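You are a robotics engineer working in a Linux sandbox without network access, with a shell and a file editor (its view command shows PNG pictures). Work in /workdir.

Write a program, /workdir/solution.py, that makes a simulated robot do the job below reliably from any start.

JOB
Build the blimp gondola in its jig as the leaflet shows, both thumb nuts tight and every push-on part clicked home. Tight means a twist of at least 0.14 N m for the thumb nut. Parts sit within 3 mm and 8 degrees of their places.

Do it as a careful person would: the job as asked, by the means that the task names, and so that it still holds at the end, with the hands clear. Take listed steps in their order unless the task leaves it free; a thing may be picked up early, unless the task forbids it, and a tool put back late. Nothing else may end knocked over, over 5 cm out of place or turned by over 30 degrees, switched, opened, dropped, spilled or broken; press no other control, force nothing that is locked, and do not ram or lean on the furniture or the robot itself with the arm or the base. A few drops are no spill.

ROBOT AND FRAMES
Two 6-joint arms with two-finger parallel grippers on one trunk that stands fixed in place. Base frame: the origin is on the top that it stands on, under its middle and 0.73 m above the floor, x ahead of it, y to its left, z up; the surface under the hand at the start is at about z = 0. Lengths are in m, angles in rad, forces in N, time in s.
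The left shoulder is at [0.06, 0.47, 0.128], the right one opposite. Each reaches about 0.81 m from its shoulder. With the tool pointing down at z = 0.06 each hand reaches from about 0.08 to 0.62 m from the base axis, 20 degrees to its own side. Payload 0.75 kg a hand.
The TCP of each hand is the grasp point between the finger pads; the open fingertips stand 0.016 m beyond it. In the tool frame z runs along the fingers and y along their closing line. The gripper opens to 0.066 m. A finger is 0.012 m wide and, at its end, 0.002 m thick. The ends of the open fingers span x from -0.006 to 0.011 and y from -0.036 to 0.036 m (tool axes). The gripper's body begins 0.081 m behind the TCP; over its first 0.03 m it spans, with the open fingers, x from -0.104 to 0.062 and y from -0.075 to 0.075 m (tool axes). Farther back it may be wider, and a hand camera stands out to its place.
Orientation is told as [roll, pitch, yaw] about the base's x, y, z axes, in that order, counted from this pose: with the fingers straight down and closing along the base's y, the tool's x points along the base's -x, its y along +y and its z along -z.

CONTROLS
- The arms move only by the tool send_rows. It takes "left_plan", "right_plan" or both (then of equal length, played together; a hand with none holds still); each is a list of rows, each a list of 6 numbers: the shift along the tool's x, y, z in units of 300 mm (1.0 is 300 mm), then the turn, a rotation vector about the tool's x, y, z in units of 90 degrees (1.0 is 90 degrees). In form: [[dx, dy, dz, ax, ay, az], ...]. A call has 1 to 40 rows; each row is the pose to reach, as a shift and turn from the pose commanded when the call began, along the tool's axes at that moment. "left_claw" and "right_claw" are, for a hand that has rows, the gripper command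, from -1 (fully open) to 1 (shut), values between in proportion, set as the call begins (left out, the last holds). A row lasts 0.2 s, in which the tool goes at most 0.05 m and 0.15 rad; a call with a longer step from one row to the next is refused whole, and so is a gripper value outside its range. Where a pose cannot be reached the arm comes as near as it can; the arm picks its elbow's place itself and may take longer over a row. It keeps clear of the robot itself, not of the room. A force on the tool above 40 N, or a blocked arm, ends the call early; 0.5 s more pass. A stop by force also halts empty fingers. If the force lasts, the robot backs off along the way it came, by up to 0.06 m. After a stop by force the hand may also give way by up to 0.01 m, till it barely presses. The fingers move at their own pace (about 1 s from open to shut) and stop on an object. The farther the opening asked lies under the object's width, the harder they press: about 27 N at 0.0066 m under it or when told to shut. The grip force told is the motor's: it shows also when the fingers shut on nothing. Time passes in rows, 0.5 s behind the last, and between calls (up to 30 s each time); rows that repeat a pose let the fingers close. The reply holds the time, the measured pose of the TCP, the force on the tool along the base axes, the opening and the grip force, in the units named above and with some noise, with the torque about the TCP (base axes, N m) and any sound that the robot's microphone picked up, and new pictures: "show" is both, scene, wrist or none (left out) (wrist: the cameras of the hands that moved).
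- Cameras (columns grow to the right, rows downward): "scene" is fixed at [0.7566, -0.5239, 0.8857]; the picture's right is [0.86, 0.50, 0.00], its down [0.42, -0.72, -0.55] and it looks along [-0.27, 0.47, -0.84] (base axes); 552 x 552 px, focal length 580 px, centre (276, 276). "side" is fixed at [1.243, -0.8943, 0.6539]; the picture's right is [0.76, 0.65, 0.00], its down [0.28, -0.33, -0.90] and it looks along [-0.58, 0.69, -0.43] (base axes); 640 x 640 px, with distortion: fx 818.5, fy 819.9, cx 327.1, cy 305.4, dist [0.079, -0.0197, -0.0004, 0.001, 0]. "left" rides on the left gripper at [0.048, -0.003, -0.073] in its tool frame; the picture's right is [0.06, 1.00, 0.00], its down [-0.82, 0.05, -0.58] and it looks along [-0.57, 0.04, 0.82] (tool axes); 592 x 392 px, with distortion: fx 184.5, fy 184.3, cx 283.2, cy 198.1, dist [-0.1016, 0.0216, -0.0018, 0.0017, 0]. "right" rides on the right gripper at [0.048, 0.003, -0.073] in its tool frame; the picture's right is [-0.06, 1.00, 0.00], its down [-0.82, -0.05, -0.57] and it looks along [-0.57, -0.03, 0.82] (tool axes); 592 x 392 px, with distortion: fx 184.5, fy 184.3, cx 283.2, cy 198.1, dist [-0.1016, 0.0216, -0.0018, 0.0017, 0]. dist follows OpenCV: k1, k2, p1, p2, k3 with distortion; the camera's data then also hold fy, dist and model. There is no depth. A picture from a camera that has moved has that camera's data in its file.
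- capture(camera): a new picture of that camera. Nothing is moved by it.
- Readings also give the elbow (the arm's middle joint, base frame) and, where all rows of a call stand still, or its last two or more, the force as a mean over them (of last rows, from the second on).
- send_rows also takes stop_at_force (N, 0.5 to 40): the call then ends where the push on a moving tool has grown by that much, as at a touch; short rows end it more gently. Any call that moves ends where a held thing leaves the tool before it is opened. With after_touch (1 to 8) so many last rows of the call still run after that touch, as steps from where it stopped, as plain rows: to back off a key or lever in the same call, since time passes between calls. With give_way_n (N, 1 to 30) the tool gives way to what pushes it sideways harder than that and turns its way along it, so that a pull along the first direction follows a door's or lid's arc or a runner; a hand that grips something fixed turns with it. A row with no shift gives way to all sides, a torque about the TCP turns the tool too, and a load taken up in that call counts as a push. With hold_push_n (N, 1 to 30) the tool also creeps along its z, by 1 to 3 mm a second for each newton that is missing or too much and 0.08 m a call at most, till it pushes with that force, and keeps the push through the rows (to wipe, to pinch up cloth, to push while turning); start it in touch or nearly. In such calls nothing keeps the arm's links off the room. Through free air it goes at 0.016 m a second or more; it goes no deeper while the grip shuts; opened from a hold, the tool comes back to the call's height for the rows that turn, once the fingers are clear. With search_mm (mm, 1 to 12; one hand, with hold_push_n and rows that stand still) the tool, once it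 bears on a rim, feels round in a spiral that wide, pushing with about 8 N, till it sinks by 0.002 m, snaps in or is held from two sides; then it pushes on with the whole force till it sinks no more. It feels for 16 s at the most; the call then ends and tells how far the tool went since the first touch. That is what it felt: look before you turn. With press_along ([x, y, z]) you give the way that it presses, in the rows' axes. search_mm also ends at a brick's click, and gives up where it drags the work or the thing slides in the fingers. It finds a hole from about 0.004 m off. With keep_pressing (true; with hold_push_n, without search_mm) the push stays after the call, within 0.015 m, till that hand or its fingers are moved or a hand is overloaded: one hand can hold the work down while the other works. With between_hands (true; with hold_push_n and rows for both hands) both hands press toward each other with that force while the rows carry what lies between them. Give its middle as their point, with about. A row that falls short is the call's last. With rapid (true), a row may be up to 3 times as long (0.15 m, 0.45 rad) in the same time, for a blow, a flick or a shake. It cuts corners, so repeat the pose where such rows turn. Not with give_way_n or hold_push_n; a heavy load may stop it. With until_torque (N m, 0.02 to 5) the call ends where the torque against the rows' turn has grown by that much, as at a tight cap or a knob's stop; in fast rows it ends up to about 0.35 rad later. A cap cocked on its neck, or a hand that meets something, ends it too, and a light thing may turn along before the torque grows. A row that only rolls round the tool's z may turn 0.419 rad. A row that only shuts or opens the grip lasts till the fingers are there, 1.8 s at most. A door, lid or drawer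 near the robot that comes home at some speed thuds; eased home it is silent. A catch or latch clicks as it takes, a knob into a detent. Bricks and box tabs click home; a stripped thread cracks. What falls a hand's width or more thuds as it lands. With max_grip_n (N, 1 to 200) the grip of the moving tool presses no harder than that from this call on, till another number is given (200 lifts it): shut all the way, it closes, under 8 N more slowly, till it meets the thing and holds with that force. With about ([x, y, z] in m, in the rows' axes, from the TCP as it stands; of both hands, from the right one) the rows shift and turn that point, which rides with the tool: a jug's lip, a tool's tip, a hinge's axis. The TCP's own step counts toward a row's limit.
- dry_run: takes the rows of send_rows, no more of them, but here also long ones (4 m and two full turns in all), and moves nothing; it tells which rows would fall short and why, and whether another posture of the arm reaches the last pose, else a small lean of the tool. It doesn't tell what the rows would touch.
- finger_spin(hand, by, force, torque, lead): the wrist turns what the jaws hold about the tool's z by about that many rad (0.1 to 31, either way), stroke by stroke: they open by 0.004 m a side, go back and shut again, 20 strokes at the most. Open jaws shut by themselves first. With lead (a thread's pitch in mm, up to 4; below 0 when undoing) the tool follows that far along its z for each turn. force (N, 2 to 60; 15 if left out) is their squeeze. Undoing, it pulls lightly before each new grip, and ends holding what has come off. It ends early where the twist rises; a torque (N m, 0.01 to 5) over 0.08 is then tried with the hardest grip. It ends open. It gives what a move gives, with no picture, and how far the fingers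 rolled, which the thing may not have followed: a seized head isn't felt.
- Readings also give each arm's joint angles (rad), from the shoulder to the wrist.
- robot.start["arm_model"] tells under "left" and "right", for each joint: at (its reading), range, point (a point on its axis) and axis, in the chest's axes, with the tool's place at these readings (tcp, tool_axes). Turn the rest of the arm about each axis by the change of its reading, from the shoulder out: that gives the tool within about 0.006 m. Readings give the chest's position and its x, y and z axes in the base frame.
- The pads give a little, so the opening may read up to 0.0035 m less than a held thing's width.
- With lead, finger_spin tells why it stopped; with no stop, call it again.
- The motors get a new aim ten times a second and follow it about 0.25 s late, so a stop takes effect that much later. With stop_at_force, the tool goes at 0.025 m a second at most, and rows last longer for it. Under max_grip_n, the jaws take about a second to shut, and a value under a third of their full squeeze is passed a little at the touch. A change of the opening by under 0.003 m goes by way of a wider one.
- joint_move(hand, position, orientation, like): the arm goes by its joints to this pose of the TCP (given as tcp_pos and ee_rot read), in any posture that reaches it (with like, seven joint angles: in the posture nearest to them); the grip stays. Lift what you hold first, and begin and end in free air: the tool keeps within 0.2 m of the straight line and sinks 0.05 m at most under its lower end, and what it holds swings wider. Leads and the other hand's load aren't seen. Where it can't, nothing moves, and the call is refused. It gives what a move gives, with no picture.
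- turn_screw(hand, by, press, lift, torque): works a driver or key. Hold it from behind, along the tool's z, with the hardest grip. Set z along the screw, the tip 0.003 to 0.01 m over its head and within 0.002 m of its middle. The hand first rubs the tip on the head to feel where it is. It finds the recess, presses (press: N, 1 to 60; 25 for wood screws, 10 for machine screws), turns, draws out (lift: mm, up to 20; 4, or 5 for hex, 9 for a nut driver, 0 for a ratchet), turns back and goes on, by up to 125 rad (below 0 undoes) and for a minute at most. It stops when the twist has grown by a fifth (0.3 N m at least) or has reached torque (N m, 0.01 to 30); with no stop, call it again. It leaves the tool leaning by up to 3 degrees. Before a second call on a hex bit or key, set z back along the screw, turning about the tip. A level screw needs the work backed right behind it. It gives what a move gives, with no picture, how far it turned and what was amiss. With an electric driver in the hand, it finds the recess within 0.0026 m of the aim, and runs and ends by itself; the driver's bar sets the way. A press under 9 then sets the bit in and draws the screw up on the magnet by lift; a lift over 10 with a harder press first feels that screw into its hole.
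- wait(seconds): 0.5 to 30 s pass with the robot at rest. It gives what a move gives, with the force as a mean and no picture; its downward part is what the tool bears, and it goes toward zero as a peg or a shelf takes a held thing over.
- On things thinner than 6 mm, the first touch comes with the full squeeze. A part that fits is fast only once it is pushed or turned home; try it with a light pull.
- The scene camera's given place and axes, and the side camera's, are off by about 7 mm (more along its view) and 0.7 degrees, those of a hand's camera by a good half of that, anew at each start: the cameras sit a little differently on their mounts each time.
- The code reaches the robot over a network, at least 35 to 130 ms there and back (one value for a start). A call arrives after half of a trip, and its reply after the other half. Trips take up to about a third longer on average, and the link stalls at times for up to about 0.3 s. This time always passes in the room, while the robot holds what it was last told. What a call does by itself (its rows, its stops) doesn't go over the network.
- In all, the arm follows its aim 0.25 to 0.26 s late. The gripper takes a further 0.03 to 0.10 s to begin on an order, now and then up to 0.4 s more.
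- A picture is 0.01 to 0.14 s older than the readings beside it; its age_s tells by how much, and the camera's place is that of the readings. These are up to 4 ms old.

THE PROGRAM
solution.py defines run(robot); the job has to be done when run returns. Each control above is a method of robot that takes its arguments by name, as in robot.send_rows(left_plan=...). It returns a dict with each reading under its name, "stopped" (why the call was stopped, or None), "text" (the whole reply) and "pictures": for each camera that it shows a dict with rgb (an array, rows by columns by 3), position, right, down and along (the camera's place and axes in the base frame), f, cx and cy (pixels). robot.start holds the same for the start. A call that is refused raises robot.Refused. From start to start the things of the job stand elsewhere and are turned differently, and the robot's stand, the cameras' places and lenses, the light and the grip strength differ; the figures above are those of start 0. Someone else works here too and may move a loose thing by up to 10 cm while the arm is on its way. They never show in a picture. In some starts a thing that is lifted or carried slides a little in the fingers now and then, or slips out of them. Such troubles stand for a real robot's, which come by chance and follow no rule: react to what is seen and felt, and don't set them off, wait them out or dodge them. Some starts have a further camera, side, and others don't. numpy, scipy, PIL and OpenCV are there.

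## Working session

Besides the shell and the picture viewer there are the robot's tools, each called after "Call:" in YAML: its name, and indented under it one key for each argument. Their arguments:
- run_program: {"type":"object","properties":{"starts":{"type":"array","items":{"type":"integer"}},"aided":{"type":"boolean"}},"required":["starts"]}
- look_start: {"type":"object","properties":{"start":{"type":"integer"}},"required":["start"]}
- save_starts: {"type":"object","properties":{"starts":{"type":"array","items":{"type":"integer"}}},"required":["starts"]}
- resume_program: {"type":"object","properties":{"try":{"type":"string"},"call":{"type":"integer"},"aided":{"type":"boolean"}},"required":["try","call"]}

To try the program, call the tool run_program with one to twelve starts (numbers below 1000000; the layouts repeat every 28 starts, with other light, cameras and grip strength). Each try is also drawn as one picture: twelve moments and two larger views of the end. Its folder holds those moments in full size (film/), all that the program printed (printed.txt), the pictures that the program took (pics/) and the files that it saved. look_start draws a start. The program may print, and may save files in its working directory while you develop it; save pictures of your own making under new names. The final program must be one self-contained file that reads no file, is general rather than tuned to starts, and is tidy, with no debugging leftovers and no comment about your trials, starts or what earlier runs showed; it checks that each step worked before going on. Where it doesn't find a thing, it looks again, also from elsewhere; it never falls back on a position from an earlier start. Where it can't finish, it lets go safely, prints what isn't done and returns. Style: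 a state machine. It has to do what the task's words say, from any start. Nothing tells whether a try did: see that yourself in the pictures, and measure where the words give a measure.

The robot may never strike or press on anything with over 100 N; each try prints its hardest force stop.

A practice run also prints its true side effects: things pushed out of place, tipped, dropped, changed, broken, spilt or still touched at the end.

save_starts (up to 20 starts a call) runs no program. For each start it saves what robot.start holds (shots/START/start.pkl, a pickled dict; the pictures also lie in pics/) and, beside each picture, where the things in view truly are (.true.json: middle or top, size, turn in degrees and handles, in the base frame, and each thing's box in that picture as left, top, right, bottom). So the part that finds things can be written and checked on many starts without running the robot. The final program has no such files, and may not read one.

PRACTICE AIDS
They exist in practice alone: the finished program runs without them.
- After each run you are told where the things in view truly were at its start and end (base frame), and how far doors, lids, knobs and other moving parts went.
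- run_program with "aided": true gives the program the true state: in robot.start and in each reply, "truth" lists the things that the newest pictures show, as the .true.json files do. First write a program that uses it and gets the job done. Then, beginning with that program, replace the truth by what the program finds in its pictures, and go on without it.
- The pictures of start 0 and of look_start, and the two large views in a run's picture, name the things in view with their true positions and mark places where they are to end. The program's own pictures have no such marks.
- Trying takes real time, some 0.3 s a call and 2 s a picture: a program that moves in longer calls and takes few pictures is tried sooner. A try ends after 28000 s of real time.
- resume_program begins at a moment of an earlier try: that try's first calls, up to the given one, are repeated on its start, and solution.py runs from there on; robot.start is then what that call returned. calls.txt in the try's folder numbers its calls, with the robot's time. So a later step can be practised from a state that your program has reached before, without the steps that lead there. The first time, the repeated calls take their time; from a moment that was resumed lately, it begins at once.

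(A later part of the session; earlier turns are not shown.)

```bash
cd /workdir/src; cat _head.py a_geometry.py b_solids.py c_shapes.py
```

```text
"""Builds the blimp gondola in its jig."""

import collections
import contextlib
import copy
import itertools

import cv2
import numpy as np
from scipy.optimize import linear_sum_assignment
from scipy.spatial import ConvexHull
from scipy.spatial.transform import Rotation
MM = 0.001
UP = np.array([0.0, 0.0, 1.0])
TOOL_DOWN = np.diag([-1.0, 1.0, -1.0])


def unit(v):
    v = np.asarray(v, float)
    return v / np.maximum(np.linalg.norm(v, axis=-1, keepdims=True), 1e-12)


def wrap(angle):
    return (angle + np.pi) % (2 * np.pi) - np.pi


def turn(vector):
    """Rotation matrix of a rotation vector."""
    return cv2.Rodrigues(np.asarray(vector, float))[0]


def turn_of(matrix):
    """Rotation vector of a rotation matrix."""
    return Rotation.from_matrix(matrix[:3, :3]).as_rotvec()


def rot_x(a):
    c, s = np.cos(a), np.sin(a)
    return np.array([[1, 0, 0], [0, c, -s], [0, s, c]])


def rot_y(a):
    c, s = np.cos(a), np.sin(a)
    return np.array([[c, 0, s], [0, 1, 0], [-s, 0, c]])


def rot_z(a):
    c, s = np.cos(a), np.sin(a)
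    return np.array([[c, -s, 0], [s, c, 0], [0, 0, 1]])


def frame(rotation=None, position=(0, 0, 0)):
    pose = np.eye(4)
    if rotation is not None:
        pose[:3, :3] = rotation
    pose[:3, 3] = position
    return pose


def flat(x, y, yaw=0.0, z=0.0):
    """Pose of something that stands upright."""
    return frame(rot_z(yaw), (x, y, z))


def inverse(pose):
    return frame(pose[:3, :3].T, -pose[:3, :3].T @ pose[:3, 3])


def apply(pose, points):
    return np.asarray(points, float) @ pose[:3, :3].T + pose[:3, 3]


def shifted(pose, shift):
    return frame(pose[:3, :3], pose[:3, 3] + shift)


def raised(pose, height):
    return shifted(pose, UP * height)


def nudged(pose, twist):
    """The pose turned about its own origin and shifted; twist is (turn, shift) in base axes."""
    return frame(turn(twist[:3]) @ pose[:3, :3], pose[:3, 3] + twist[3:])


def twist_between(a, b):
    return np.r_[turn_of(b[:3, :3] @ a[:3, :3].T), b[:3, 3] - a[:3, 3]]


def yaw_of(pose):
    return np.arctan2(pose[1, 0], pose[0, 0])


def tilt_of(pose):
    return np.arccos(np.clip(pose[2, 2], -1, 1))
class Solid:
    """A convex body of one colour, given by its corners in mm, less any convex cuts."""

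    def __init__(self, corners, colour=None, cuts=()):
        corners = np.asarray(corners, float) * MM
        hull = ConvexHull(corners)
        _, first, face = np.unique(np.round(hull.equations * [1e3, 1e3, 1e3, 1e5]) + 0.0, axis=0,
                                   return_index=True, return_inverse=True)
        face = face.ravel()
        self.normals, self.offsets = hull.equations[first, :3], hull.equations[first, 3]
        self.corners = corners[hull.vertices]
        self.colour, self.cuts = colour, list(cuts)
        self.centre = (corners.min(0) + corners.max(0)) / 2
        self.radius = np.linalg.norm(corners - self.centre, axis=1).max()
        rows = []
        for i, others in enumerate(hull.neighbors):
            for k, j in enumerate(others):
                if j > i and face[i] != face[j]:
                    a, b = corners[np.delete(hull.simplices[i], k)]
                    count = max(1, round(np.linalg.norm(b - a) / 0.002))
                    for share in (np.arange(count) + 0.5) / count:
                        rows.append(np.r_[a + (b - a) * share, unit(b - a),
                                          self.normals[face[i]], self.normals[face[j]]])
        self.edges = np.array(rows)

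    def span(self, origin, rays, shrink):
        """Where each ray enters and leaves the uncut body, and through which faces."""
        slope = rays @ self.normals.T
        slope[np.abs(slope) < 1e-9] = 1e-9
        reach = -(self.normals @ origin + self.offsets + shrink) / slope
        near, far = np.where(slope < 0, reach, -np.inf), np.where(slope > 0, reach, np.inf)
        i, j, rows = near.argmax(1), far.argmin(1), np.arange(len(rays))
        return near[rows, i], far[rows, j], i, j

    def hit(self, origin, rays):
        """Distance and surface normal at which each ray meets the body."""
        near, far, face, _ = self.span(origin, rays, 3e-5)
        normal = self.normals[face]
        for cut in self.cuts:
            start, end, _, face = cut.span(origin, rays, -3e-5)
            inside = (start <= near) & (near < end)
            near = np.where(inside, end, near)
            normal[inside] = -cut.normals[face[inside]]
        return np.where((near < far) & (near > 0), near, np.inf), normal


def box(xs, ys, zs, colour=None, cuts=()):
    return Solid(list(itertools.product(xs, ys, zs)), colour, cuts)


def lathe(profile, colour=None, at=(0, 0), cuts=()):
    """A round body about a vertical axis from (radius, height) pairs."""
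    sides = 24 if max(r for r, _ in profile) < 15 else 48
    angles = np.arange(sides) * 2 * np.pi / sides
    grow = 2 / (1 + np.cos(np.pi / sides))
    return Solid([(at[0] + r * grow * np.cos(a), at[1] + r * grow * np.sin(a), z)
                  for r, z in profile for a in angles], colour, cuts)


def rod(radius, zs, colour=None, at=(0, 0), cuts=()):
    return lathe([(radius, z) for z in zs], colour, at, cuts)


class Shape:
    """Solids that make up one thing, with points along all their edges."""

    def __init__(self, *solids):
        self.solids = solids
        bodies = [(body, body is not solid) for solid in solids for body in [solid] + solid.cuts]
        edges = np.vstack([body.edges for body, _ in bodies])
        self.points, self.tangents, self.side_a, self.side_b = np.hsplit(edges, 4)
        self.hollow = np.concatenate([np.full(len(body.edges), cut) for body, cut in bodies])
        self.outward = unit(self.side_a + self.side_b) * ~self.hollow[:, None]
        self.sharp = (self.side_a * self.side_b).sum(1) < 0.8
        corners = np.vstack([solid.corners for solid in solids])
        self.low, self.high = corners.min(0), corners.max(0)
        self.centre = (self.low + self.high) / 2
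        self.radius = np.linalg.norm(corners - self.centre, axis=1).max()

    def gap(self, points):
        """How far points lie beside the thing, seen from above."""
        return np.min([np.linalg.norm(np.maximum(np.maximum(solid.corners.min(0) - points, points - solid.corners.max(0)), 0)[..., :2], axis=-1)
                       for solid in self.solids], 0)

    def outline(self, eye):
        """Indices of the edge points that may show as an edge from this place."""
        sight = eye - self.points
        a, b = (self.side_a * sight).sum(1) > 0, (self.side_b * sight).sum(1) > 0
        return np.flatnonzero(np.where(self.hollow, self.sharp, (a != b) | (self.sharp & a)))
COLOURS = {
    "mat": (85, 120, 92), "unknown": (90, 90, 90), "paper": (135, 135, 138), "wood": (175, 145, 108),
    "white": (205, 205, 212), "black": (48, 48, 56), "steel": (135, 135, 138), "orange": (225, 115, 40),
    "yellow": (225, 200, 45), "brass": (120, 100, 30), "purple": (95, 55, 165), "board": (28, 105, 62),
    "green": (32, 130, 72), "red": (170, 42, 42), "pink": (215, 95, 170), "blue": (35, 90, 190),
    "grey": (115, 120, 140),
}
SIDES = (-1, 1)


def pod(colour):
    return Shape(rod(12, (0, 14), colour), rod(9, (14, 31), colour), rod(7.5, (31, 31.5), "steel"),
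                 rod(2, (31.5, 41), "steel"))


def propeller(colour):
    rim = [(6 * np.sin(a), 14.8 + 9 * np.cos(a), skin) for a in np.arange(16) * np.pi / 8 for skin in (-0.25, 0.25)]
    blade = rim @ rot_y(0.44).T + [0, 0, 3.9]
    return Shape(lathe([(7, 0), (7, 15), (6.3, 18), (4.4, 20.5), (1.5, 22)], colour),
                 *[Solid(blade * [s, s, 1], colour) for s in SIDES])


def fin(root):
    return Solid([(x, y, root + z) for x, z in ((-15, 0), (15, 0), (-33, 52), (-14, 52)) for y in (-3, 3)], "red")


def finger(side):
    """A finger in the tool's axes, with its tip's inner face at y = 0."""
    def slab(*levels):
        return Solid([(x, side * y, z) for z, xs, ys in levels for x in xs for y in ys], "unknown")

    return Shape(slab((16.5, (-3, 7.7), (-0.3, 2)), (-28, (-19, 21), (3.5, 22))),
                 slab((-24, (-18, 22), (3.3, 19)), (-32, (-24, 29), (4, 25)), (-44, (-29, 30), (5, 28)),
                      (-66, (-21, 24), (7, 28))))


STAND = box((-28, 28), (-25, 25), (0, 18), "wood")
SHAPES = {
    "jig": Shape(
        box((-120, 120), (-50, 50), (0, 8), "wood"), box((24, 56), (-115, 115), (0, 8), "wood"),
        Solid([(x, y, z) for x, y in ((104, -22), (104, 22), (118, 0)) for z in (8, 8.2)], "orange"),
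        *[box((29, 51), (s * 89, s * 111), (8, 30), "wood") for s in SIDES],
        *[box(xs, (s * 29, s * 37), (8, 18), "wood") for s in SIDES for xs in ((-89, -59), (59, 89))],
        *[box(xs, (s * 20, s * 29), (8, 18), "wood") for s in SIDES for xs in ((-89, -81), (81, 89))],
        *[rod(4, (8, 9.5), "steel", (e * 108, s * 40)) for s in SIDES for e in SIDES]),
    "hull": Shape(
        box((-80, 80), (-28, 28), (0, 30), "white", [
            box((-55.5, 7.5), (-17.5, 17.5), (20, 30)), box((33.6, 46.4), (-28, 28), (22, 30)),
            *[rod(7.3, (16, 30), at=(66, s * 13)) for s in SIDES]]),
        box((-116, -80), (-12, 12), (0, 24), "white", [box((-111.8, -87), (-3.5, 3.5), (10, 24))]),
        box((80, 106), (-15, 15), (0, 18), "orange"), box((90, 98), (-4, 4), (18, 26), "black"),
        *[rod(2.5, (30, 57), "steel", (x, 0)) for x in (-66, 18)]),
    "battery": Shape(box((-30.4, 30.4), (-16.4, 16.4), (0, 20), "purple"), box((-13.5, 13.5), (-14, 14), (20, 20.1), "white")),
    "slug": Shape(lathe([(6, 0), (7, 1), (7, 29), (6, 30)], "brass")),
    "spacer": Shape(rod(7, (0, 16), "black", cuts=[rod(3.2, (0, 16))])),
    "nut": Shape(rod(11, (0, 12), "yellow", cuts=[rod(3, (0, 12))])),
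    "board": Shape(
        box((-54, 54), (-25, 25), (0, 2), "board", [rod(3.5, (0, 2), at=(s * 42, 0)) for s in SIDES]),
        *[box((-26, 26), (s * 20, s * 25), (2, 9), "black") for s in SIDES],
        box((12, 16), (-8, 8), (2, 10), "blue"), box((-16, -12), (-8, 8), (2, 10), "pink"),
        box((-52, -44), (14, 23), (2, 5), "white"), box((44, 52), (-23, -14), (2, 5), "steel"),
        *[box((e * x, e * (x + 2.5)), (s * 16, s * 20), (2, 2.6), "black")
          for x in (30.75, 35.75) for s in SIDES for e in SIDES]),
    "boom": Shape(
        box((-6, 6), (-88, 88), (0, 12), "black"),
        *[box((-9, 9), (s * 29, s * 34), (0, 14), "black") for s in SIDES],
        box((-12, 12), (88, 112), (0, 12), "red"), box((-12, 12), (-112, -88), (0, 12), "green"),
        *[rod(4, (12, 22), "steel", (0, s * 100)) for s in SIDES]),
    "duct": Shape(rod(29, (0, 27), "white", cuts=[rod(27, (0, 27))]),
                  rod(13, (0, 8), "white", cuts=[rod(9.4, (0, 8))])),
    "red pod": pod("red"), "green pod": pod("green"),
    "orange propeller": propeller("orange"), "black propeller": propeller("black"),
    "gyro": Shape(box((-7.9, 7.9), (-12.9, 12.9), (0.1, 21.9), "pink")),
    "radio": Shape(box((-7.9, 7.9), (-12.9, 12.9), (0.1, 21.9), "blue")),
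    "camera": Shape(box((-9.9, 9.9), (-11.9, 11.9), (0.1, 25.9), "grey"),
                    Solid([(x, 7 * np.cos(a), 17 + 7 * np.sin(a)) for x in (10, 16)
                           for a in np.arange(24) * np.pi / 12], "black")),
    "fin": Shape(fin(0)), "stand": Shape(STAND), "fin in stand": Shape(STAND, fin(18)),
    "leaflet": Shape(Solid([(x - back, y, z) for x, z in ((0, 0), (-132, 272)) for y in (-212, 212) for back in (0, 3)], "paper")),
}
FINGERS = [finger(side) for side in SIDES]
```

```bash
cd /workdir/src; cat d_vision.py e_kinematics.py f_finding.py
```

```text
def tint(rgb):
    """Brightness and two colour ratios on a log scale, so that differences don't depend on the light."""
    r, g, b = np.moveaxis(np.log(np.asarray(rgb, np.float32) + 12), -1, 0)
    return np.stack([(r + g + b) * (0.55 / 3), r - g, b - g], -1)


PALETTE = list(COLOURS)
TINTS = tint([COLOURS[name] for name in PALETTE])


class View:
    """One picture with its lens."""

    def __init__(self, picture):
        self.rgb = np.asarray(picture["rgb"], np.float32)
        self.size = np.array(self.rgb.shape[1::-1])
        self.focal = np.array([picture["f"], picture.get("fy", picture["f"])], float)
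        self.middle = np.array([picture["cx"], picture["cy"]], float) - 0.5
        self.dist = np.array(picture.get("dist", np.zeros(5)), float)
        u, _, vt = np.linalg.svd(np.array([picture["right"], picture["down"], picture["along"]], float).T)
        self.told = frame(u @ vt, picture["position"])
        self.softened, self.off_mat = {}, None

    def project(self, camera, points):
        local = (points - camera[:3, 3]) @ camera[:3, :3]
        depth = np.maximum(local[..., 2], 1e-4)
        x, y = local[..., 0] / depth, local[..., 1] / depth
        k1, k2, p1, p2, k3 = self.dist
        r2 = np.minimum(x * x + y * y, 9.0 if self.focal[0] < 300 else 1.0)
        gain = 1 + r2 * (k1 + r2 * (k2 + r2 * k3))
        return np.stack([x * gain + 2 * p1 * x * y + p2 * (r2 + 2 * x * x),
                         y * gain + 2 * p2 * x * y + p1 * (r2 + 2 * y * y)], -1) * self.focal + self.middle

    def slopes(self, camera, points):
        """Pixels, and pixels per metre along each base axis."""
        pixels = self.project(camera, points[:, None] + np.vstack([np.zeros(3), np.eye(3) * 1e-5]))
        return pixels[:, 0], (pixels[:, 1:] - pixels[:, :1]) / 1e-5

    def rays(self, camera, pixels):
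        lens = np.array([[self.focal[0], 0, self.middle[0]], [0, self.focal[1], self.middle[1]], [0, 0, 1]])
        plain = cv2.undistortPointsIter(np.asarray(pixels, float).reshape(-1, 1, 2), lens, self.dist,
                                        None, None, (3, 40, 1e-6)).reshape(-1, 2)
        return unit(np.c_[plain, np.ones(len(plain))] @ camera[:3, :3].T)

    def inside(self, pixels, margin=0):
        return ((pixels >= margin) & (pixels <= self.size - 1 - margin)).all(-1)

    def tints(self, blur):
        if blur not in self.softened:
            self.softened[blur] = tint(cv2.GaussianBlur(self.rgb, (0, 0), blur))
        return self.softened[blur]


def sample(image, pixels):
    """Values of an image at a two-dimensional array of pixel places."""
    return cv2.remap(image, pixels.astype(np.float32), None, cv2.INTER_LINEAR, borderMode=cv2.BORDER_REPLICATE)


def cast(bodies, eye, rays):
    """Distance, normal, colour and body of what each ray meets first; the table is body -1."""
    depth = np.where(rays[:, 2] < -1e-3, -eye[2] / np.minimum(rays[:, 2], -1e-3), 9.0)
    normal = np.tile(UP, (len(rays), 1))
    colour, owner = np.zeros(len(rays), int), np.full(len(rays), -1)

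    def toward(centre, radius, directions):
        along = directions @ centre
        return np.flatnonzero((centre @ centre - along * along < radius * radius) & (along > -radius))

    for index, (shape, pose) in enumerate(bodies):
        near = toward(apply(pose, shape.centre) - eye, shape.radius, rays)
        if not len(near):
            continue
        origin, local = (eye - pose[:3, 3]) @ pose[:3, :3], rays[near] @ pose[:3, :3]
        for solid in shape.solids:
            some = toward(solid.centre - origin, solid.radius, local)
            if len(some):
                reach, facing = solid.hit(origin, local[some])
                first = reach < depth[near[some]]
                rows = near[some[first]]
                depth[rows], normal[rows] = reach[first], facing[first] @ pose[:3, :3].T
                colour[rows], owner[rows] = PALETTE.index(solid.colour), index
    return depth, normal, colour, owner


class Edges:
    """Points on the edges that some of the bodies should show in a view, with the contrast to expect."""

    def __init__(self, view, camera, bodies, wanted, spacing=4.0, gap=1.2):
        eye = camera[:3, 3]
        rows = [np.zeros((0, 14))]
        for index in wanted:
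            shape, pose = bodies[index]
            some = shape.outline((eye - pose[:3, 3]) @ pose[:3, :3])
            rows.append(np.c_[np.full(len(some), index), some, shape.points[some], apply(pose, shape.points[some]),
                              shape.tangents[some] @ pose[:3, :3].T, shape.outward[some] @ pose[:3, :3].T])
        rows = np.vstack(rows)
        rows = rows[view.inside(view.project(camera, rows[:, 5:8]), 5)]
        pixels, slopes = view.slopes(camera, rows[:, 5:8])
        along = unit(np.einsum("nij,ni->nj", slopes, rows[:, 8:11]))
        across = np.c_[-along[:, 1], along[:, 0]]
        sight = rows[:, 5:8] - eye
        aside = unit(np.cross(rows[:, 8:11], sight))
        aside *= (gap / (np.einsum("nij,ni,nj->n", slopes, aside, across) + 1e-9))[:, None]
        cell = np.c_[np.floor(pixels / spacing), np.floor(np.arctan2(*along.T) % np.pi / 0.8), rows[:, 0],
                     np.floor(np.linalg.norm(sight, axis=1) / 0.02)]
        keep = np.unique(cell @ [1, 1e3, 1e6, 1e7, 1e9], return_index=True)[1]
        depth = cast(bodies, eye, unit(sight[keep]))[0]
        keep = keep[depth > np.linalg.norm(sight[keep], axis=1) - 0.0007]
        both = cast(bodies, eye, unit(np.vstack([sight[keep] - aside[keep], sight[keep] + aside[keep]])))
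        depth, normal, colour, owner = (values.reshape(2, len(keep), *values.shape[1:]) for values in both)
        step = np.abs(np.einsum("ni,ni->n", normal[0], unit(sight[keep] + aside[keep]) * depth[1][:, None]
                                - unit(sight[keep] - aside[keep]) * depth[0][:, None]))
        real = (colour[0] != colour[1]) | ((normal[0] * normal[1]).sum(1) < 0.85) | (step > 0.002)
        real &= (owner == rows[keep, 0]).any(0) & (colour != PALETTE.index("unknown")).all(0)
        keep = keep[real]
        self.body, self.number = rows[keep, 0].astype(int), rows[keep, 1].astype(int)
        self.local, self.pixels, self.across = rows[keep, 2:5], pixels[keep], across[keep]
        self.swell = (unit(aside[keep]) * rows[keep, 11:]).sum(1)
        self.colours = colour[:, real].T
        self.contrast = TINTS[self.colours[:, 1]] - TINTS[self.colours[:, 0]]
        self.clear = np.where((self.colours == PALETTE.index("steel")).any(1), np.linalg.norm(self.contrast[:, 1:], axis=1) > 0.7,
                              np.linalg.norm(self.contrast, axis=1) > 0.2)

    def __len__(self):
        return len(self.body)

    def places(self, poses):
        """The points in the base frame, given the pose of each body."""
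        poses = np.asarray(poses)[self.body]
        return np.einsum("nij,nj->ni", poses[:, :3, :3], self.local) + poses[:, :3, 3]


def likeness(change, contrast):
    """1 where a change of tint is the expected one, 0 where there is none, below 0 where it is reversed."""
    return 2 * (change * contrast).sum(-1) / ((change ** 2).sum(-1) + (contrast ** 2).sum(-1) + 1e-6)


def agreement(view, edges, pixels, blur, rows):
    """How well the picture shows the expected contrast at each of several sets of pixel places."""
    image, reach = view.tints(blur), edges.across[rows] * (0.8 + blur)
    return likeness(sample(image, pixels + reach) - sample(image, pixels - reach), edges.contrast[rows])


def find_edges(view, edges, pixels, reach, rows=slice(None)):
    """Offset across each edge at which the picture shows it, and how surely (0 to 1)."""
    steps = np.arange(-reach - 2, reach + 2.01, 0.5)
    across = edges.across[rows, None]
    line, along = pixels[:, None] + steps[:, None] * across, across[..., ::-1] * [1, -1]
    profile = sum(sample(view.rgb, line + k * along) for k in (-1.0, 0.0, 1.0)) / 3
    tints = tint(profile)
    change = tints[:, 8:] - tints[:, :-8]
    size = (change ** 2).sum(-1)
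    quality = np.where(edges.clear[rows, None], np.maximum(likeness(change, edges.contrast[rows, None]), 0),
                       0.5 * size / (size + 0.01))
    rise = unit(profile[:, 8:] - profile[:, :-8])
    rate = profile[:, 3:] - profile[:, :-3]
    rate = (rate[:, 1:] + rate[:, :-1]) / 2
    before, at, after = (np.einsum("nsc,nsc->ns", rate[:, k:k + rise.shape[1]], rise) for k in (1, 2, 3))
    offsets = steps[4:-4] + 0.25 * np.clip((before - after) / np.minimum(before - 2 * at + after, -1e-9), -1, 1)
    crisp = np.linalg.norm(profile[:, 6:-2] - profile[:, 2:-6], axis=-1)
    quality = quality * ((at >= before) & (at > after)) * crisp ** 2 / (crisp ** 2 + 64)
    best = (quality * np.exp(-0.7 * (offsets / reach) ** 2)).argmax(1)
    each = np.arange(len(best))
    return offsets[each, best], quality[each, best]
HANDS = ("left", "right")
SHOULDERS = {"left": np.array([0.06, 0.47, 0.128]), "right": np.array([0.06, -0.47, 0.128])}
UPPER_ARM = np.array([0.0595, 0.0, 0.3])
FOREARM, HAND_LENGTH = 0.3, 0.1998
PAD = np.array([0.0023, 0.0, 0.012])
ELBOW_BEND = np.arctan2(UPPER_ARM[0], UPPER_ARM[2])
JOINT_LOW = np.array([-2.2, -1.7, 0.42, -2.2, 0.25, -2.95])
JOINT_HIGH = np.array([2.2, 1.195, 2.75, 2.2, 2.1, 2.95])


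def joints_in(reply, hand):
    """The six joint angles, counted the same way for both arms."""
    sign = -1 if hand == "left" else 1
    return np.delete(reply[hand + "_joint angles"], 2) * [sign, 1, 1, sign, 1, sign]


def tool_in(reply, hand):
    return frame(Rotation.from_euler("xyz", reply[hand + "_ee_rot"]).as_matrix() @ TOOL_DOWN, reply[hand + "_tcp_pos"])


def links(hand, joints):
    """Elbow, wrist and tool pose at these joint angles."""
    upper = rot_z(joints[0]) @ rot_y(joints[1])
    lower = upper @ rot_y(joints[2])
    tool = lower @ rot_z(joints[3]) @ rot_y(joints[4]) @ rot_z(joints[5])
    elbow = SHOULDERS[hand] + upper @ UPPER_ARM
    wrist = elbow + lower[:, 2] * FOREARM
    return elbow, wrist, frame(tool, wrist + tool[:, 2] * HAND_LENGTH)


def forward(hand, joints):
    return links(hand, joints)[2]


def solve(hand, poses):
    """Joint angles for one or many tool poses; beyond reach, those of the stretched arm."""
    x, y, z = np.moveaxis(poses[..., :3, 3] - poses[..., :3, 2] * HAND_LENGTH - SHOULDERS[hand], -1, 0)
    upper, far = np.linalg.norm(UPPER_ARM), x * x + y * y + z * z
    bend = np.arccos(np.clip((far - upper ** 2 - FOREARM ** 2) / (2 * upper * FOREARM), -1, 1))
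    swing = np.arctan2(y, x)
    rise = np.arctan2(np.hypot(x, y), z) - np.arctan2(FOREARM * np.sin(bend), upper + FOREARM * np.cos(bend))
    c, s, cp, sp = np.cos(swing), np.sin(swing), np.cos(rise + bend), np.sin(rise + bend)
    lower = np.stack([np.stack(row, -1) for row in ((c * cp, s * cp, -sp), (-s, c, 0 * c), (c * sp, s * sp, cp))], -2)
    m = lower @ poses[..., :3, :3]
    return np.stack([swing, rise - ELBOW_BEND, bend + ELBOW_BEND, np.arctan2(m[..., 1, 2], m[..., 0, 2]),
                     np.arccos(np.clip(m[..., 2, 2], -1, 1)), np.arctan2(m[..., 2, 1], -m[..., 2, 0])], -1)


def within_limits(joints):
    return ((joints > JOINT_LOW) & (joints < JOINT_HIGH)).all(-1)


def aimed(position, heading, lean):
    """Tool pose whose fingers lean from straight down toward the heading, which the camera then faces too."""
    return frame(rot_z(heading) @ rot_y(-lean) @ TOOL_DOWN, position)


def rows_between(hand, start, end, step=0.045, swing=0.135):
    """Joint angles from start to end, close enough together to be played as rows."""
    count = 1
    while True:
        joints = np.linspace(start, end, count + 1)
        poses = [forward(hand, q) for q in joints]
        sizes = np.linalg.norm([twist_between(a, b).reshape(2, 3) for a, b in zip(poses, poses[1:])], axis=2)
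        excess = (sizes.max(0) / [swing, step]).max()
        if excess <= 1:
            return list(joints[1:])
        count = max(count + 1, int(count * excess))
CONTRASTS = TINTS - TINTS[0]
TURNS = {"slug": 0, "spacer": 0, "nut": 0, "duct": 0, "red pod": 0, "green pod": 0, "battery": np.pi, "gyro": np.pi,
         "radio": np.pi, "black propeller": np.pi, "orange propeller": np.pi}
RANDOM = np.random.default_rng(0)


def period(kind):
    """The turn after which a thing looks the same again; 0 for a round one."""
    return TURNS.get(kind, 2 * np.pi)


def on_grid(view, camera, height, cell):
    """A grid over the table at a height: its places, their pixels, and which are in the picture."""
    places = np.dstack(np.meshgrid(np.arange(0.18, 0.8, cell), np.arange(-0.62, 0.66, cell), height))
    pixels = view.project(camera, places)
    sight = places - camera[:3, 3]
    far = np.linalg.norm(sight, axis=2)
    return places, pixels, view.inside(pixels, 2) & (sight @ camera[:3, 2] > 0.45 * far) & (far < view.focal[0] / 380)


def off_mat(view, camera):
    """How each pixel's tint differs from that of the mat round about it."""
    if view.off_mat is None:
        tints = view.tints(0.5)
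        _, pixels, seen = on_grid(view, camera, 0.0, 0.01)
        hues = sample(tints, pixels)[seen][:, 1:]
        hue = TINTS[0, 1:]
        for spread in (0.15, 0.1, 0.08):
            hue = np.average(hues, 0, np.exp(-((hues - hue) ** 2).sum(1) / spread ** 2) + 1e-9)
        weight = np.exp(-((tints[..., 1:] - hue) ** 2).sum(2, keepdims=True) / 0.1 ** 2).astype(np.float32) + 1e-9
        weighted = np.dstack([tints * weight, weight])
        local = cv2.GaussianBlur(weighted, (0, 0), 7) + 0.02 * weighted.mean((0, 1))
        view.off_mat = tints - local[..., :3] / local[..., 3:]
    return view.off_mat


def foreign(differences):
    """Near 1 for pixels that are not mat, near 0 for the mat and its shadows."""
    size = (differences ** 2) @ np.float32([0.15, 1, 1])
    return size ** 2 / (size ** 2 + 0.2 ** 4)


def covered(view, camera, bodies):
    """The pixels that the bodies take up."""
    mask = np.zeros(view.rgb.shape[:2], np.uint8)
    for shape, pose in bodies:
        for solid in shape.solids:
            corners = apply(pose, solid.corners)
            if ((corners - camera[:3, 3]) @ camera[:3, 2] > 0.01).all():
                cv2.fillConvexPoly(mask, cv2.convexHull(np.round(view.project(camera, corners)).astype(np.int32)), 1)
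    return mask


def grown(mask, radius):
    size = 2 * int(radius) + 1
    return cv2.dilate(mask, cv2.getStructuringElement(cv2.MORPH_ELLIPSE, (size, size)))


def plan_view(shape, yaw, cell):
    """The contrast to the mat that a thing shows from above, its footprint, and a band of mat round it."""
    fine, blur = cell / 2, 0.3 * np.median(shape.points[:, 2]) + 0.004
    half = int((np.linalg.norm(shape.points[:, :2], axis=1).max() + blur) / cell) + 4
    colours = np.zeros((4 * half + 2,) * 2, np.uint8)
    for solid in sorted(shape.solids, key=lambda solid: solid.corners[:, 2].max()):
        corners = np.round((solid.corners @ rot_z(yaw).T)[:, :2] / fine + 2 * half + 0.5).astype(np.int32)
        cv2.fillConvexPoly(colours, cv2.convexHull(corners), PALETTE.index(solid.colour))
    footprint = np.float32(colours > 0)
    band = grown(footprint, blur / fine + 6) - grown(footprint, blur / fine)
    return [cv2.resize(image, None, fx=0.5, fy=0.5, interpolation=cv2.INTER_AREA)
            for image in (CONTRASTS[colours], footprint, band)]


def candidates(view, camera, kind, known, count):
    """Places on the table that look like a thing, leaving out the pixels that are known."""
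    shape = SHAPES[kind]
    cell = 0.003 if shape.radius < 0.05 else 0.006
    places, pixels, seen = on_grid(view, camera, 0.7 * np.median(shape.points[:, 2]) + 0.002, cell)
    if not seen.any():
        return []
    x, y, width, height = cv2.boundingRect(seen.astype(np.uint8))
    places, pixels, seen = (grid[y:y + height, x:x + width] for grid in (places, pixels, seen))
    image = sample(off_mat(view, camera) * (1 - known[..., None]), pixels) * seen[..., None]
    power, other = (image ** 2).sum(2), foreign(image)
    yaws = np.arange(0, max(period(kind), 1e-3), min(np.pi / 4, 3 * cell / shape.radius))
    scores = []
    for yaw in yaws:
        contrast, footprint, band = plan_view(shape, yaw, cell)
        product = sum(cv2.filter2D(image[..., k], -1, contrast[..., k]) for k in range(3))
        alike = 2 * product / (cv2.filter2D(power, -1, footprint) + (contrast ** 2).sum())
        apart = cv2.filter2D(other, -1, footprint / footprint.sum() - 1.5 * band / band.sum())
        scores.append(0.3 * alike + 0.8 * apart if kind == "duct" else alike + 0.3 * apart)
    best, which = np.max(scores, 0), np.argmax(scores, 0)
    peaks = (best == grown(best, 5)) & (best > max(0.3, 0.5 * best.max())) & seen
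    order = np.argsort(-best[peaks])[:count]
    return [flat(x, y, yaws[k]) for (x, y, _), k in zip(places[peaks][order], which[peaks][order])]


def best_twist(view, edges, rows, points, camera, pivot, covariance, tries):
    """The twist about the pivot, drawn from the covariance, that lays some edge points best on the picture."""
    pixels, slopes = view.slopes(camera, points)
    flow = np.concatenate([np.cross((points - pivot)[:, :, None], slopes, axis=1), slopes], 1)
    mean, spread, score = np.zeros(6), covariance, 0.0
    for share in (1.0, 0.5, 0.3, 0.2):
        wobble = np.sqrt(np.einsum("nik,ij,njk->", flow, spread, flow) / len(rows))
        twists = RANDOM.multivariate_normal(mean, spread, int(tries * share), check_valid="ignore")
        twists[0] = mean
        blur = 0.6 if wobble < 3 else 1.2 if wobble < 6 else 2.5 if wobble < 12 else 4.0
        scores = agreement(view, edges, pixels + np.tensordot(twists, flow, (1, 1)), blur, rows).mean(1)
        elite = twists[np.argsort(-scores)[:10]]
        mean, spread, score = elite[0], 0.7 * np.cov(elite.T) + 0.05 * spread, scores.max()
    return mean, score


def flat_doubt(shift, yaw):
    """Covariance of a thing that stands on a level surface."""
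    return np.diag([1e-4, 1e-4, yaw, shift, shift, 2e-5]) ** 2


def colour_fit(view, camera, body, others):
    """How well the pixels where a body should show have its colours."""
    spots = np.argwhere(covered(view, camera, [body]))[:, ::-1]
    spots = spots[::max(1, len(spots) // 300)]
    if not len(spots):
        return 0.0
    _, _, colour, owner = cast([body] + others, camera[:3, 3], view.rays(camera, spots))
    fits = likeness(off_mat(view, camera)[spots[:, 1], spots[:, 0]], CONTRASTS[colour])[owner == 0]
    return fits.mean() if len(fits) else 0.0


def crowding(view, camera, body, known):
    """The share of the pixels just outside a body that are neither mat nor known."""
    mask = covered(view, camera, [body])
    band = (grown(mask, 5) > grown(mask, 2)) & (known == 0)
    return foreign(off_mat(view, camera)[band]).mean() if band.any() else 0.0


def in_line(camera, shape, pose, bodies):
    """The bodies that may show before or behind a thing."""
    sight = unit(pose[:3, 3] - camera[:3, 3])
    return [(other, place) for other, place in bodies
            if np.linalg.norm(np.cross(apply(place, other.centre) - camera[:3, 3], sight)) < other.radius + 2 * shape.radius]


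def match(view, camera, kind, pose, others, known, shift=0.005):
    """The pose near a guess at which a standing thing fits the picture best, and how well (0 to 1)."""
    shape = SHAPES[kind]
    others = in_line(camera, shape, pose, others)

    def refined(guess, scale):
        edges = Edges(view, camera, [(shape, guess)] + others, [0], spacing=3 if shape.radius < 0.05 else 6)
        rows = np.flatnonzero(edges.clear)
        if len(rows) < 6:
            return 0.0, guess
        doubt = flat_doubt(shift * scale, scale * min(0.25, shift / shape.radius) * (period(kind) > 0))
        twist, score = best_twist(view, edges, rows, edges.places([guess])[rows], camera, guess[:3, 3], doubt, 200)
        return score, nudged(guess, twist * [0, 0, 1, 1, 1, 0])

    def rated(score, guess):
        return (score + colour_fit(view, camera, (shape, guess), others)) / 2, guess

    first, pose = refined(pose, 1.0)
    if first < 0.15:
        return 0.0, pose
    step = np.pi if shape.radius > 0.05 else np.pi / 4
    turned = [refined(pose @ flat(0, 0, yaw), 0.7) for yaw in np.arange(step, period(kind) - 0.1, step)]
    likely = sorted([(first, pose)] + turned, key=lambda pair: -pair[0])[:3]
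    score, pose = max((rated(*refined(guess, 0.3)) for _, guess in likely), key=lambda pair: pair[0])
    return score - 0.6 * crowding(view, camera, (shape, pose), known), pose


def discover(view, camera, kinds, bodies):
    """Finds things of these kinds among the known bodies: a list of score, kind and pose."""
    found, kinds, bodies = [], list(kinds), list(bodies)
    for smallest, least in ((0.07, 0.45), (0.0, 0.62), (0.0, 0.4)):
        known = grown(covered(view, camera, bodies), 1)
        offers = [(*match(view, camera, kind, pose, bodies, known), kind)
                  for kind in sorted(set(kinds)) if SHAPES[kind].radius > smallest
                  for pose in candidates(view, camera, kind, known, kinds.count(kind) + 3)]
        for score, pose, kind in sorted(offers, key=lambda offer: -offer[0]):
            mask = covered(view, camera, [(SHAPES[kind], pose)]) > 0
            if score > least and kind in kinds and known[mask].mean() < 0.5:
                found.append((score, kind, pose))
                kinds.remove(kind)
                bodies.append((SHAPES[kind], pose))
                known[mask] = 1
    return found


def find_leaflet(view, camera):
    """The pose of the leaflet's lower edge: paper behind it, mat before it and beyond its ends."""
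    along = np.linspace(-0.205, 0.205, 21)
    paper = [(-0.485 * z, y, z) for z in (0.008, 0.04) for y in np.r_[along, 3 * [-0.205, 0.205]]]
    mat = [(x, y, 0) for x in (0.008, 0.02) for y in along] + [(0, s * y, 0) for s in SIDES for y in np.linspace(0.22, 0.25, 6)]
    points, signs = np.array(paper + mat), np.r_[np.ones(len(paper)), -np.ones(len(mat))]
    other = cv2.GaussianBlur(foreign(off_mat(view, camera)), (0, 0), 1.5) - 0.5
    places = RANDOM.uniform([0.15, -0.3, -0.7], [0.5, 0.35, 0.7], (20000, 3))
    for spread in (1.0, 0.5, 0.25, 0.1, 0.0):
        c, s = np.cos(places[:, 2:]), np.sin(places[:, 2:])
        pixels = view.project(camera, np.dstack([places[:, :1] + c * points[:, 0] - s * points[:, 1],
                                                 places[:, 1:2] + s * points[:, 0] + c * points[:, 1],
                                                 0 * c + points[:, 2]]))
        scores = (sample(other, pixels) * view.inside(pixels) * signs).mean(1)
        places = places[np.argsort(-scores)[:20]].repeat(50, 0) + RANDOM.normal(0, [0.006, 0.03, 0.04], (1000, 3)) * spread
    return 2 * scores.max(), flat(*places[0])
```

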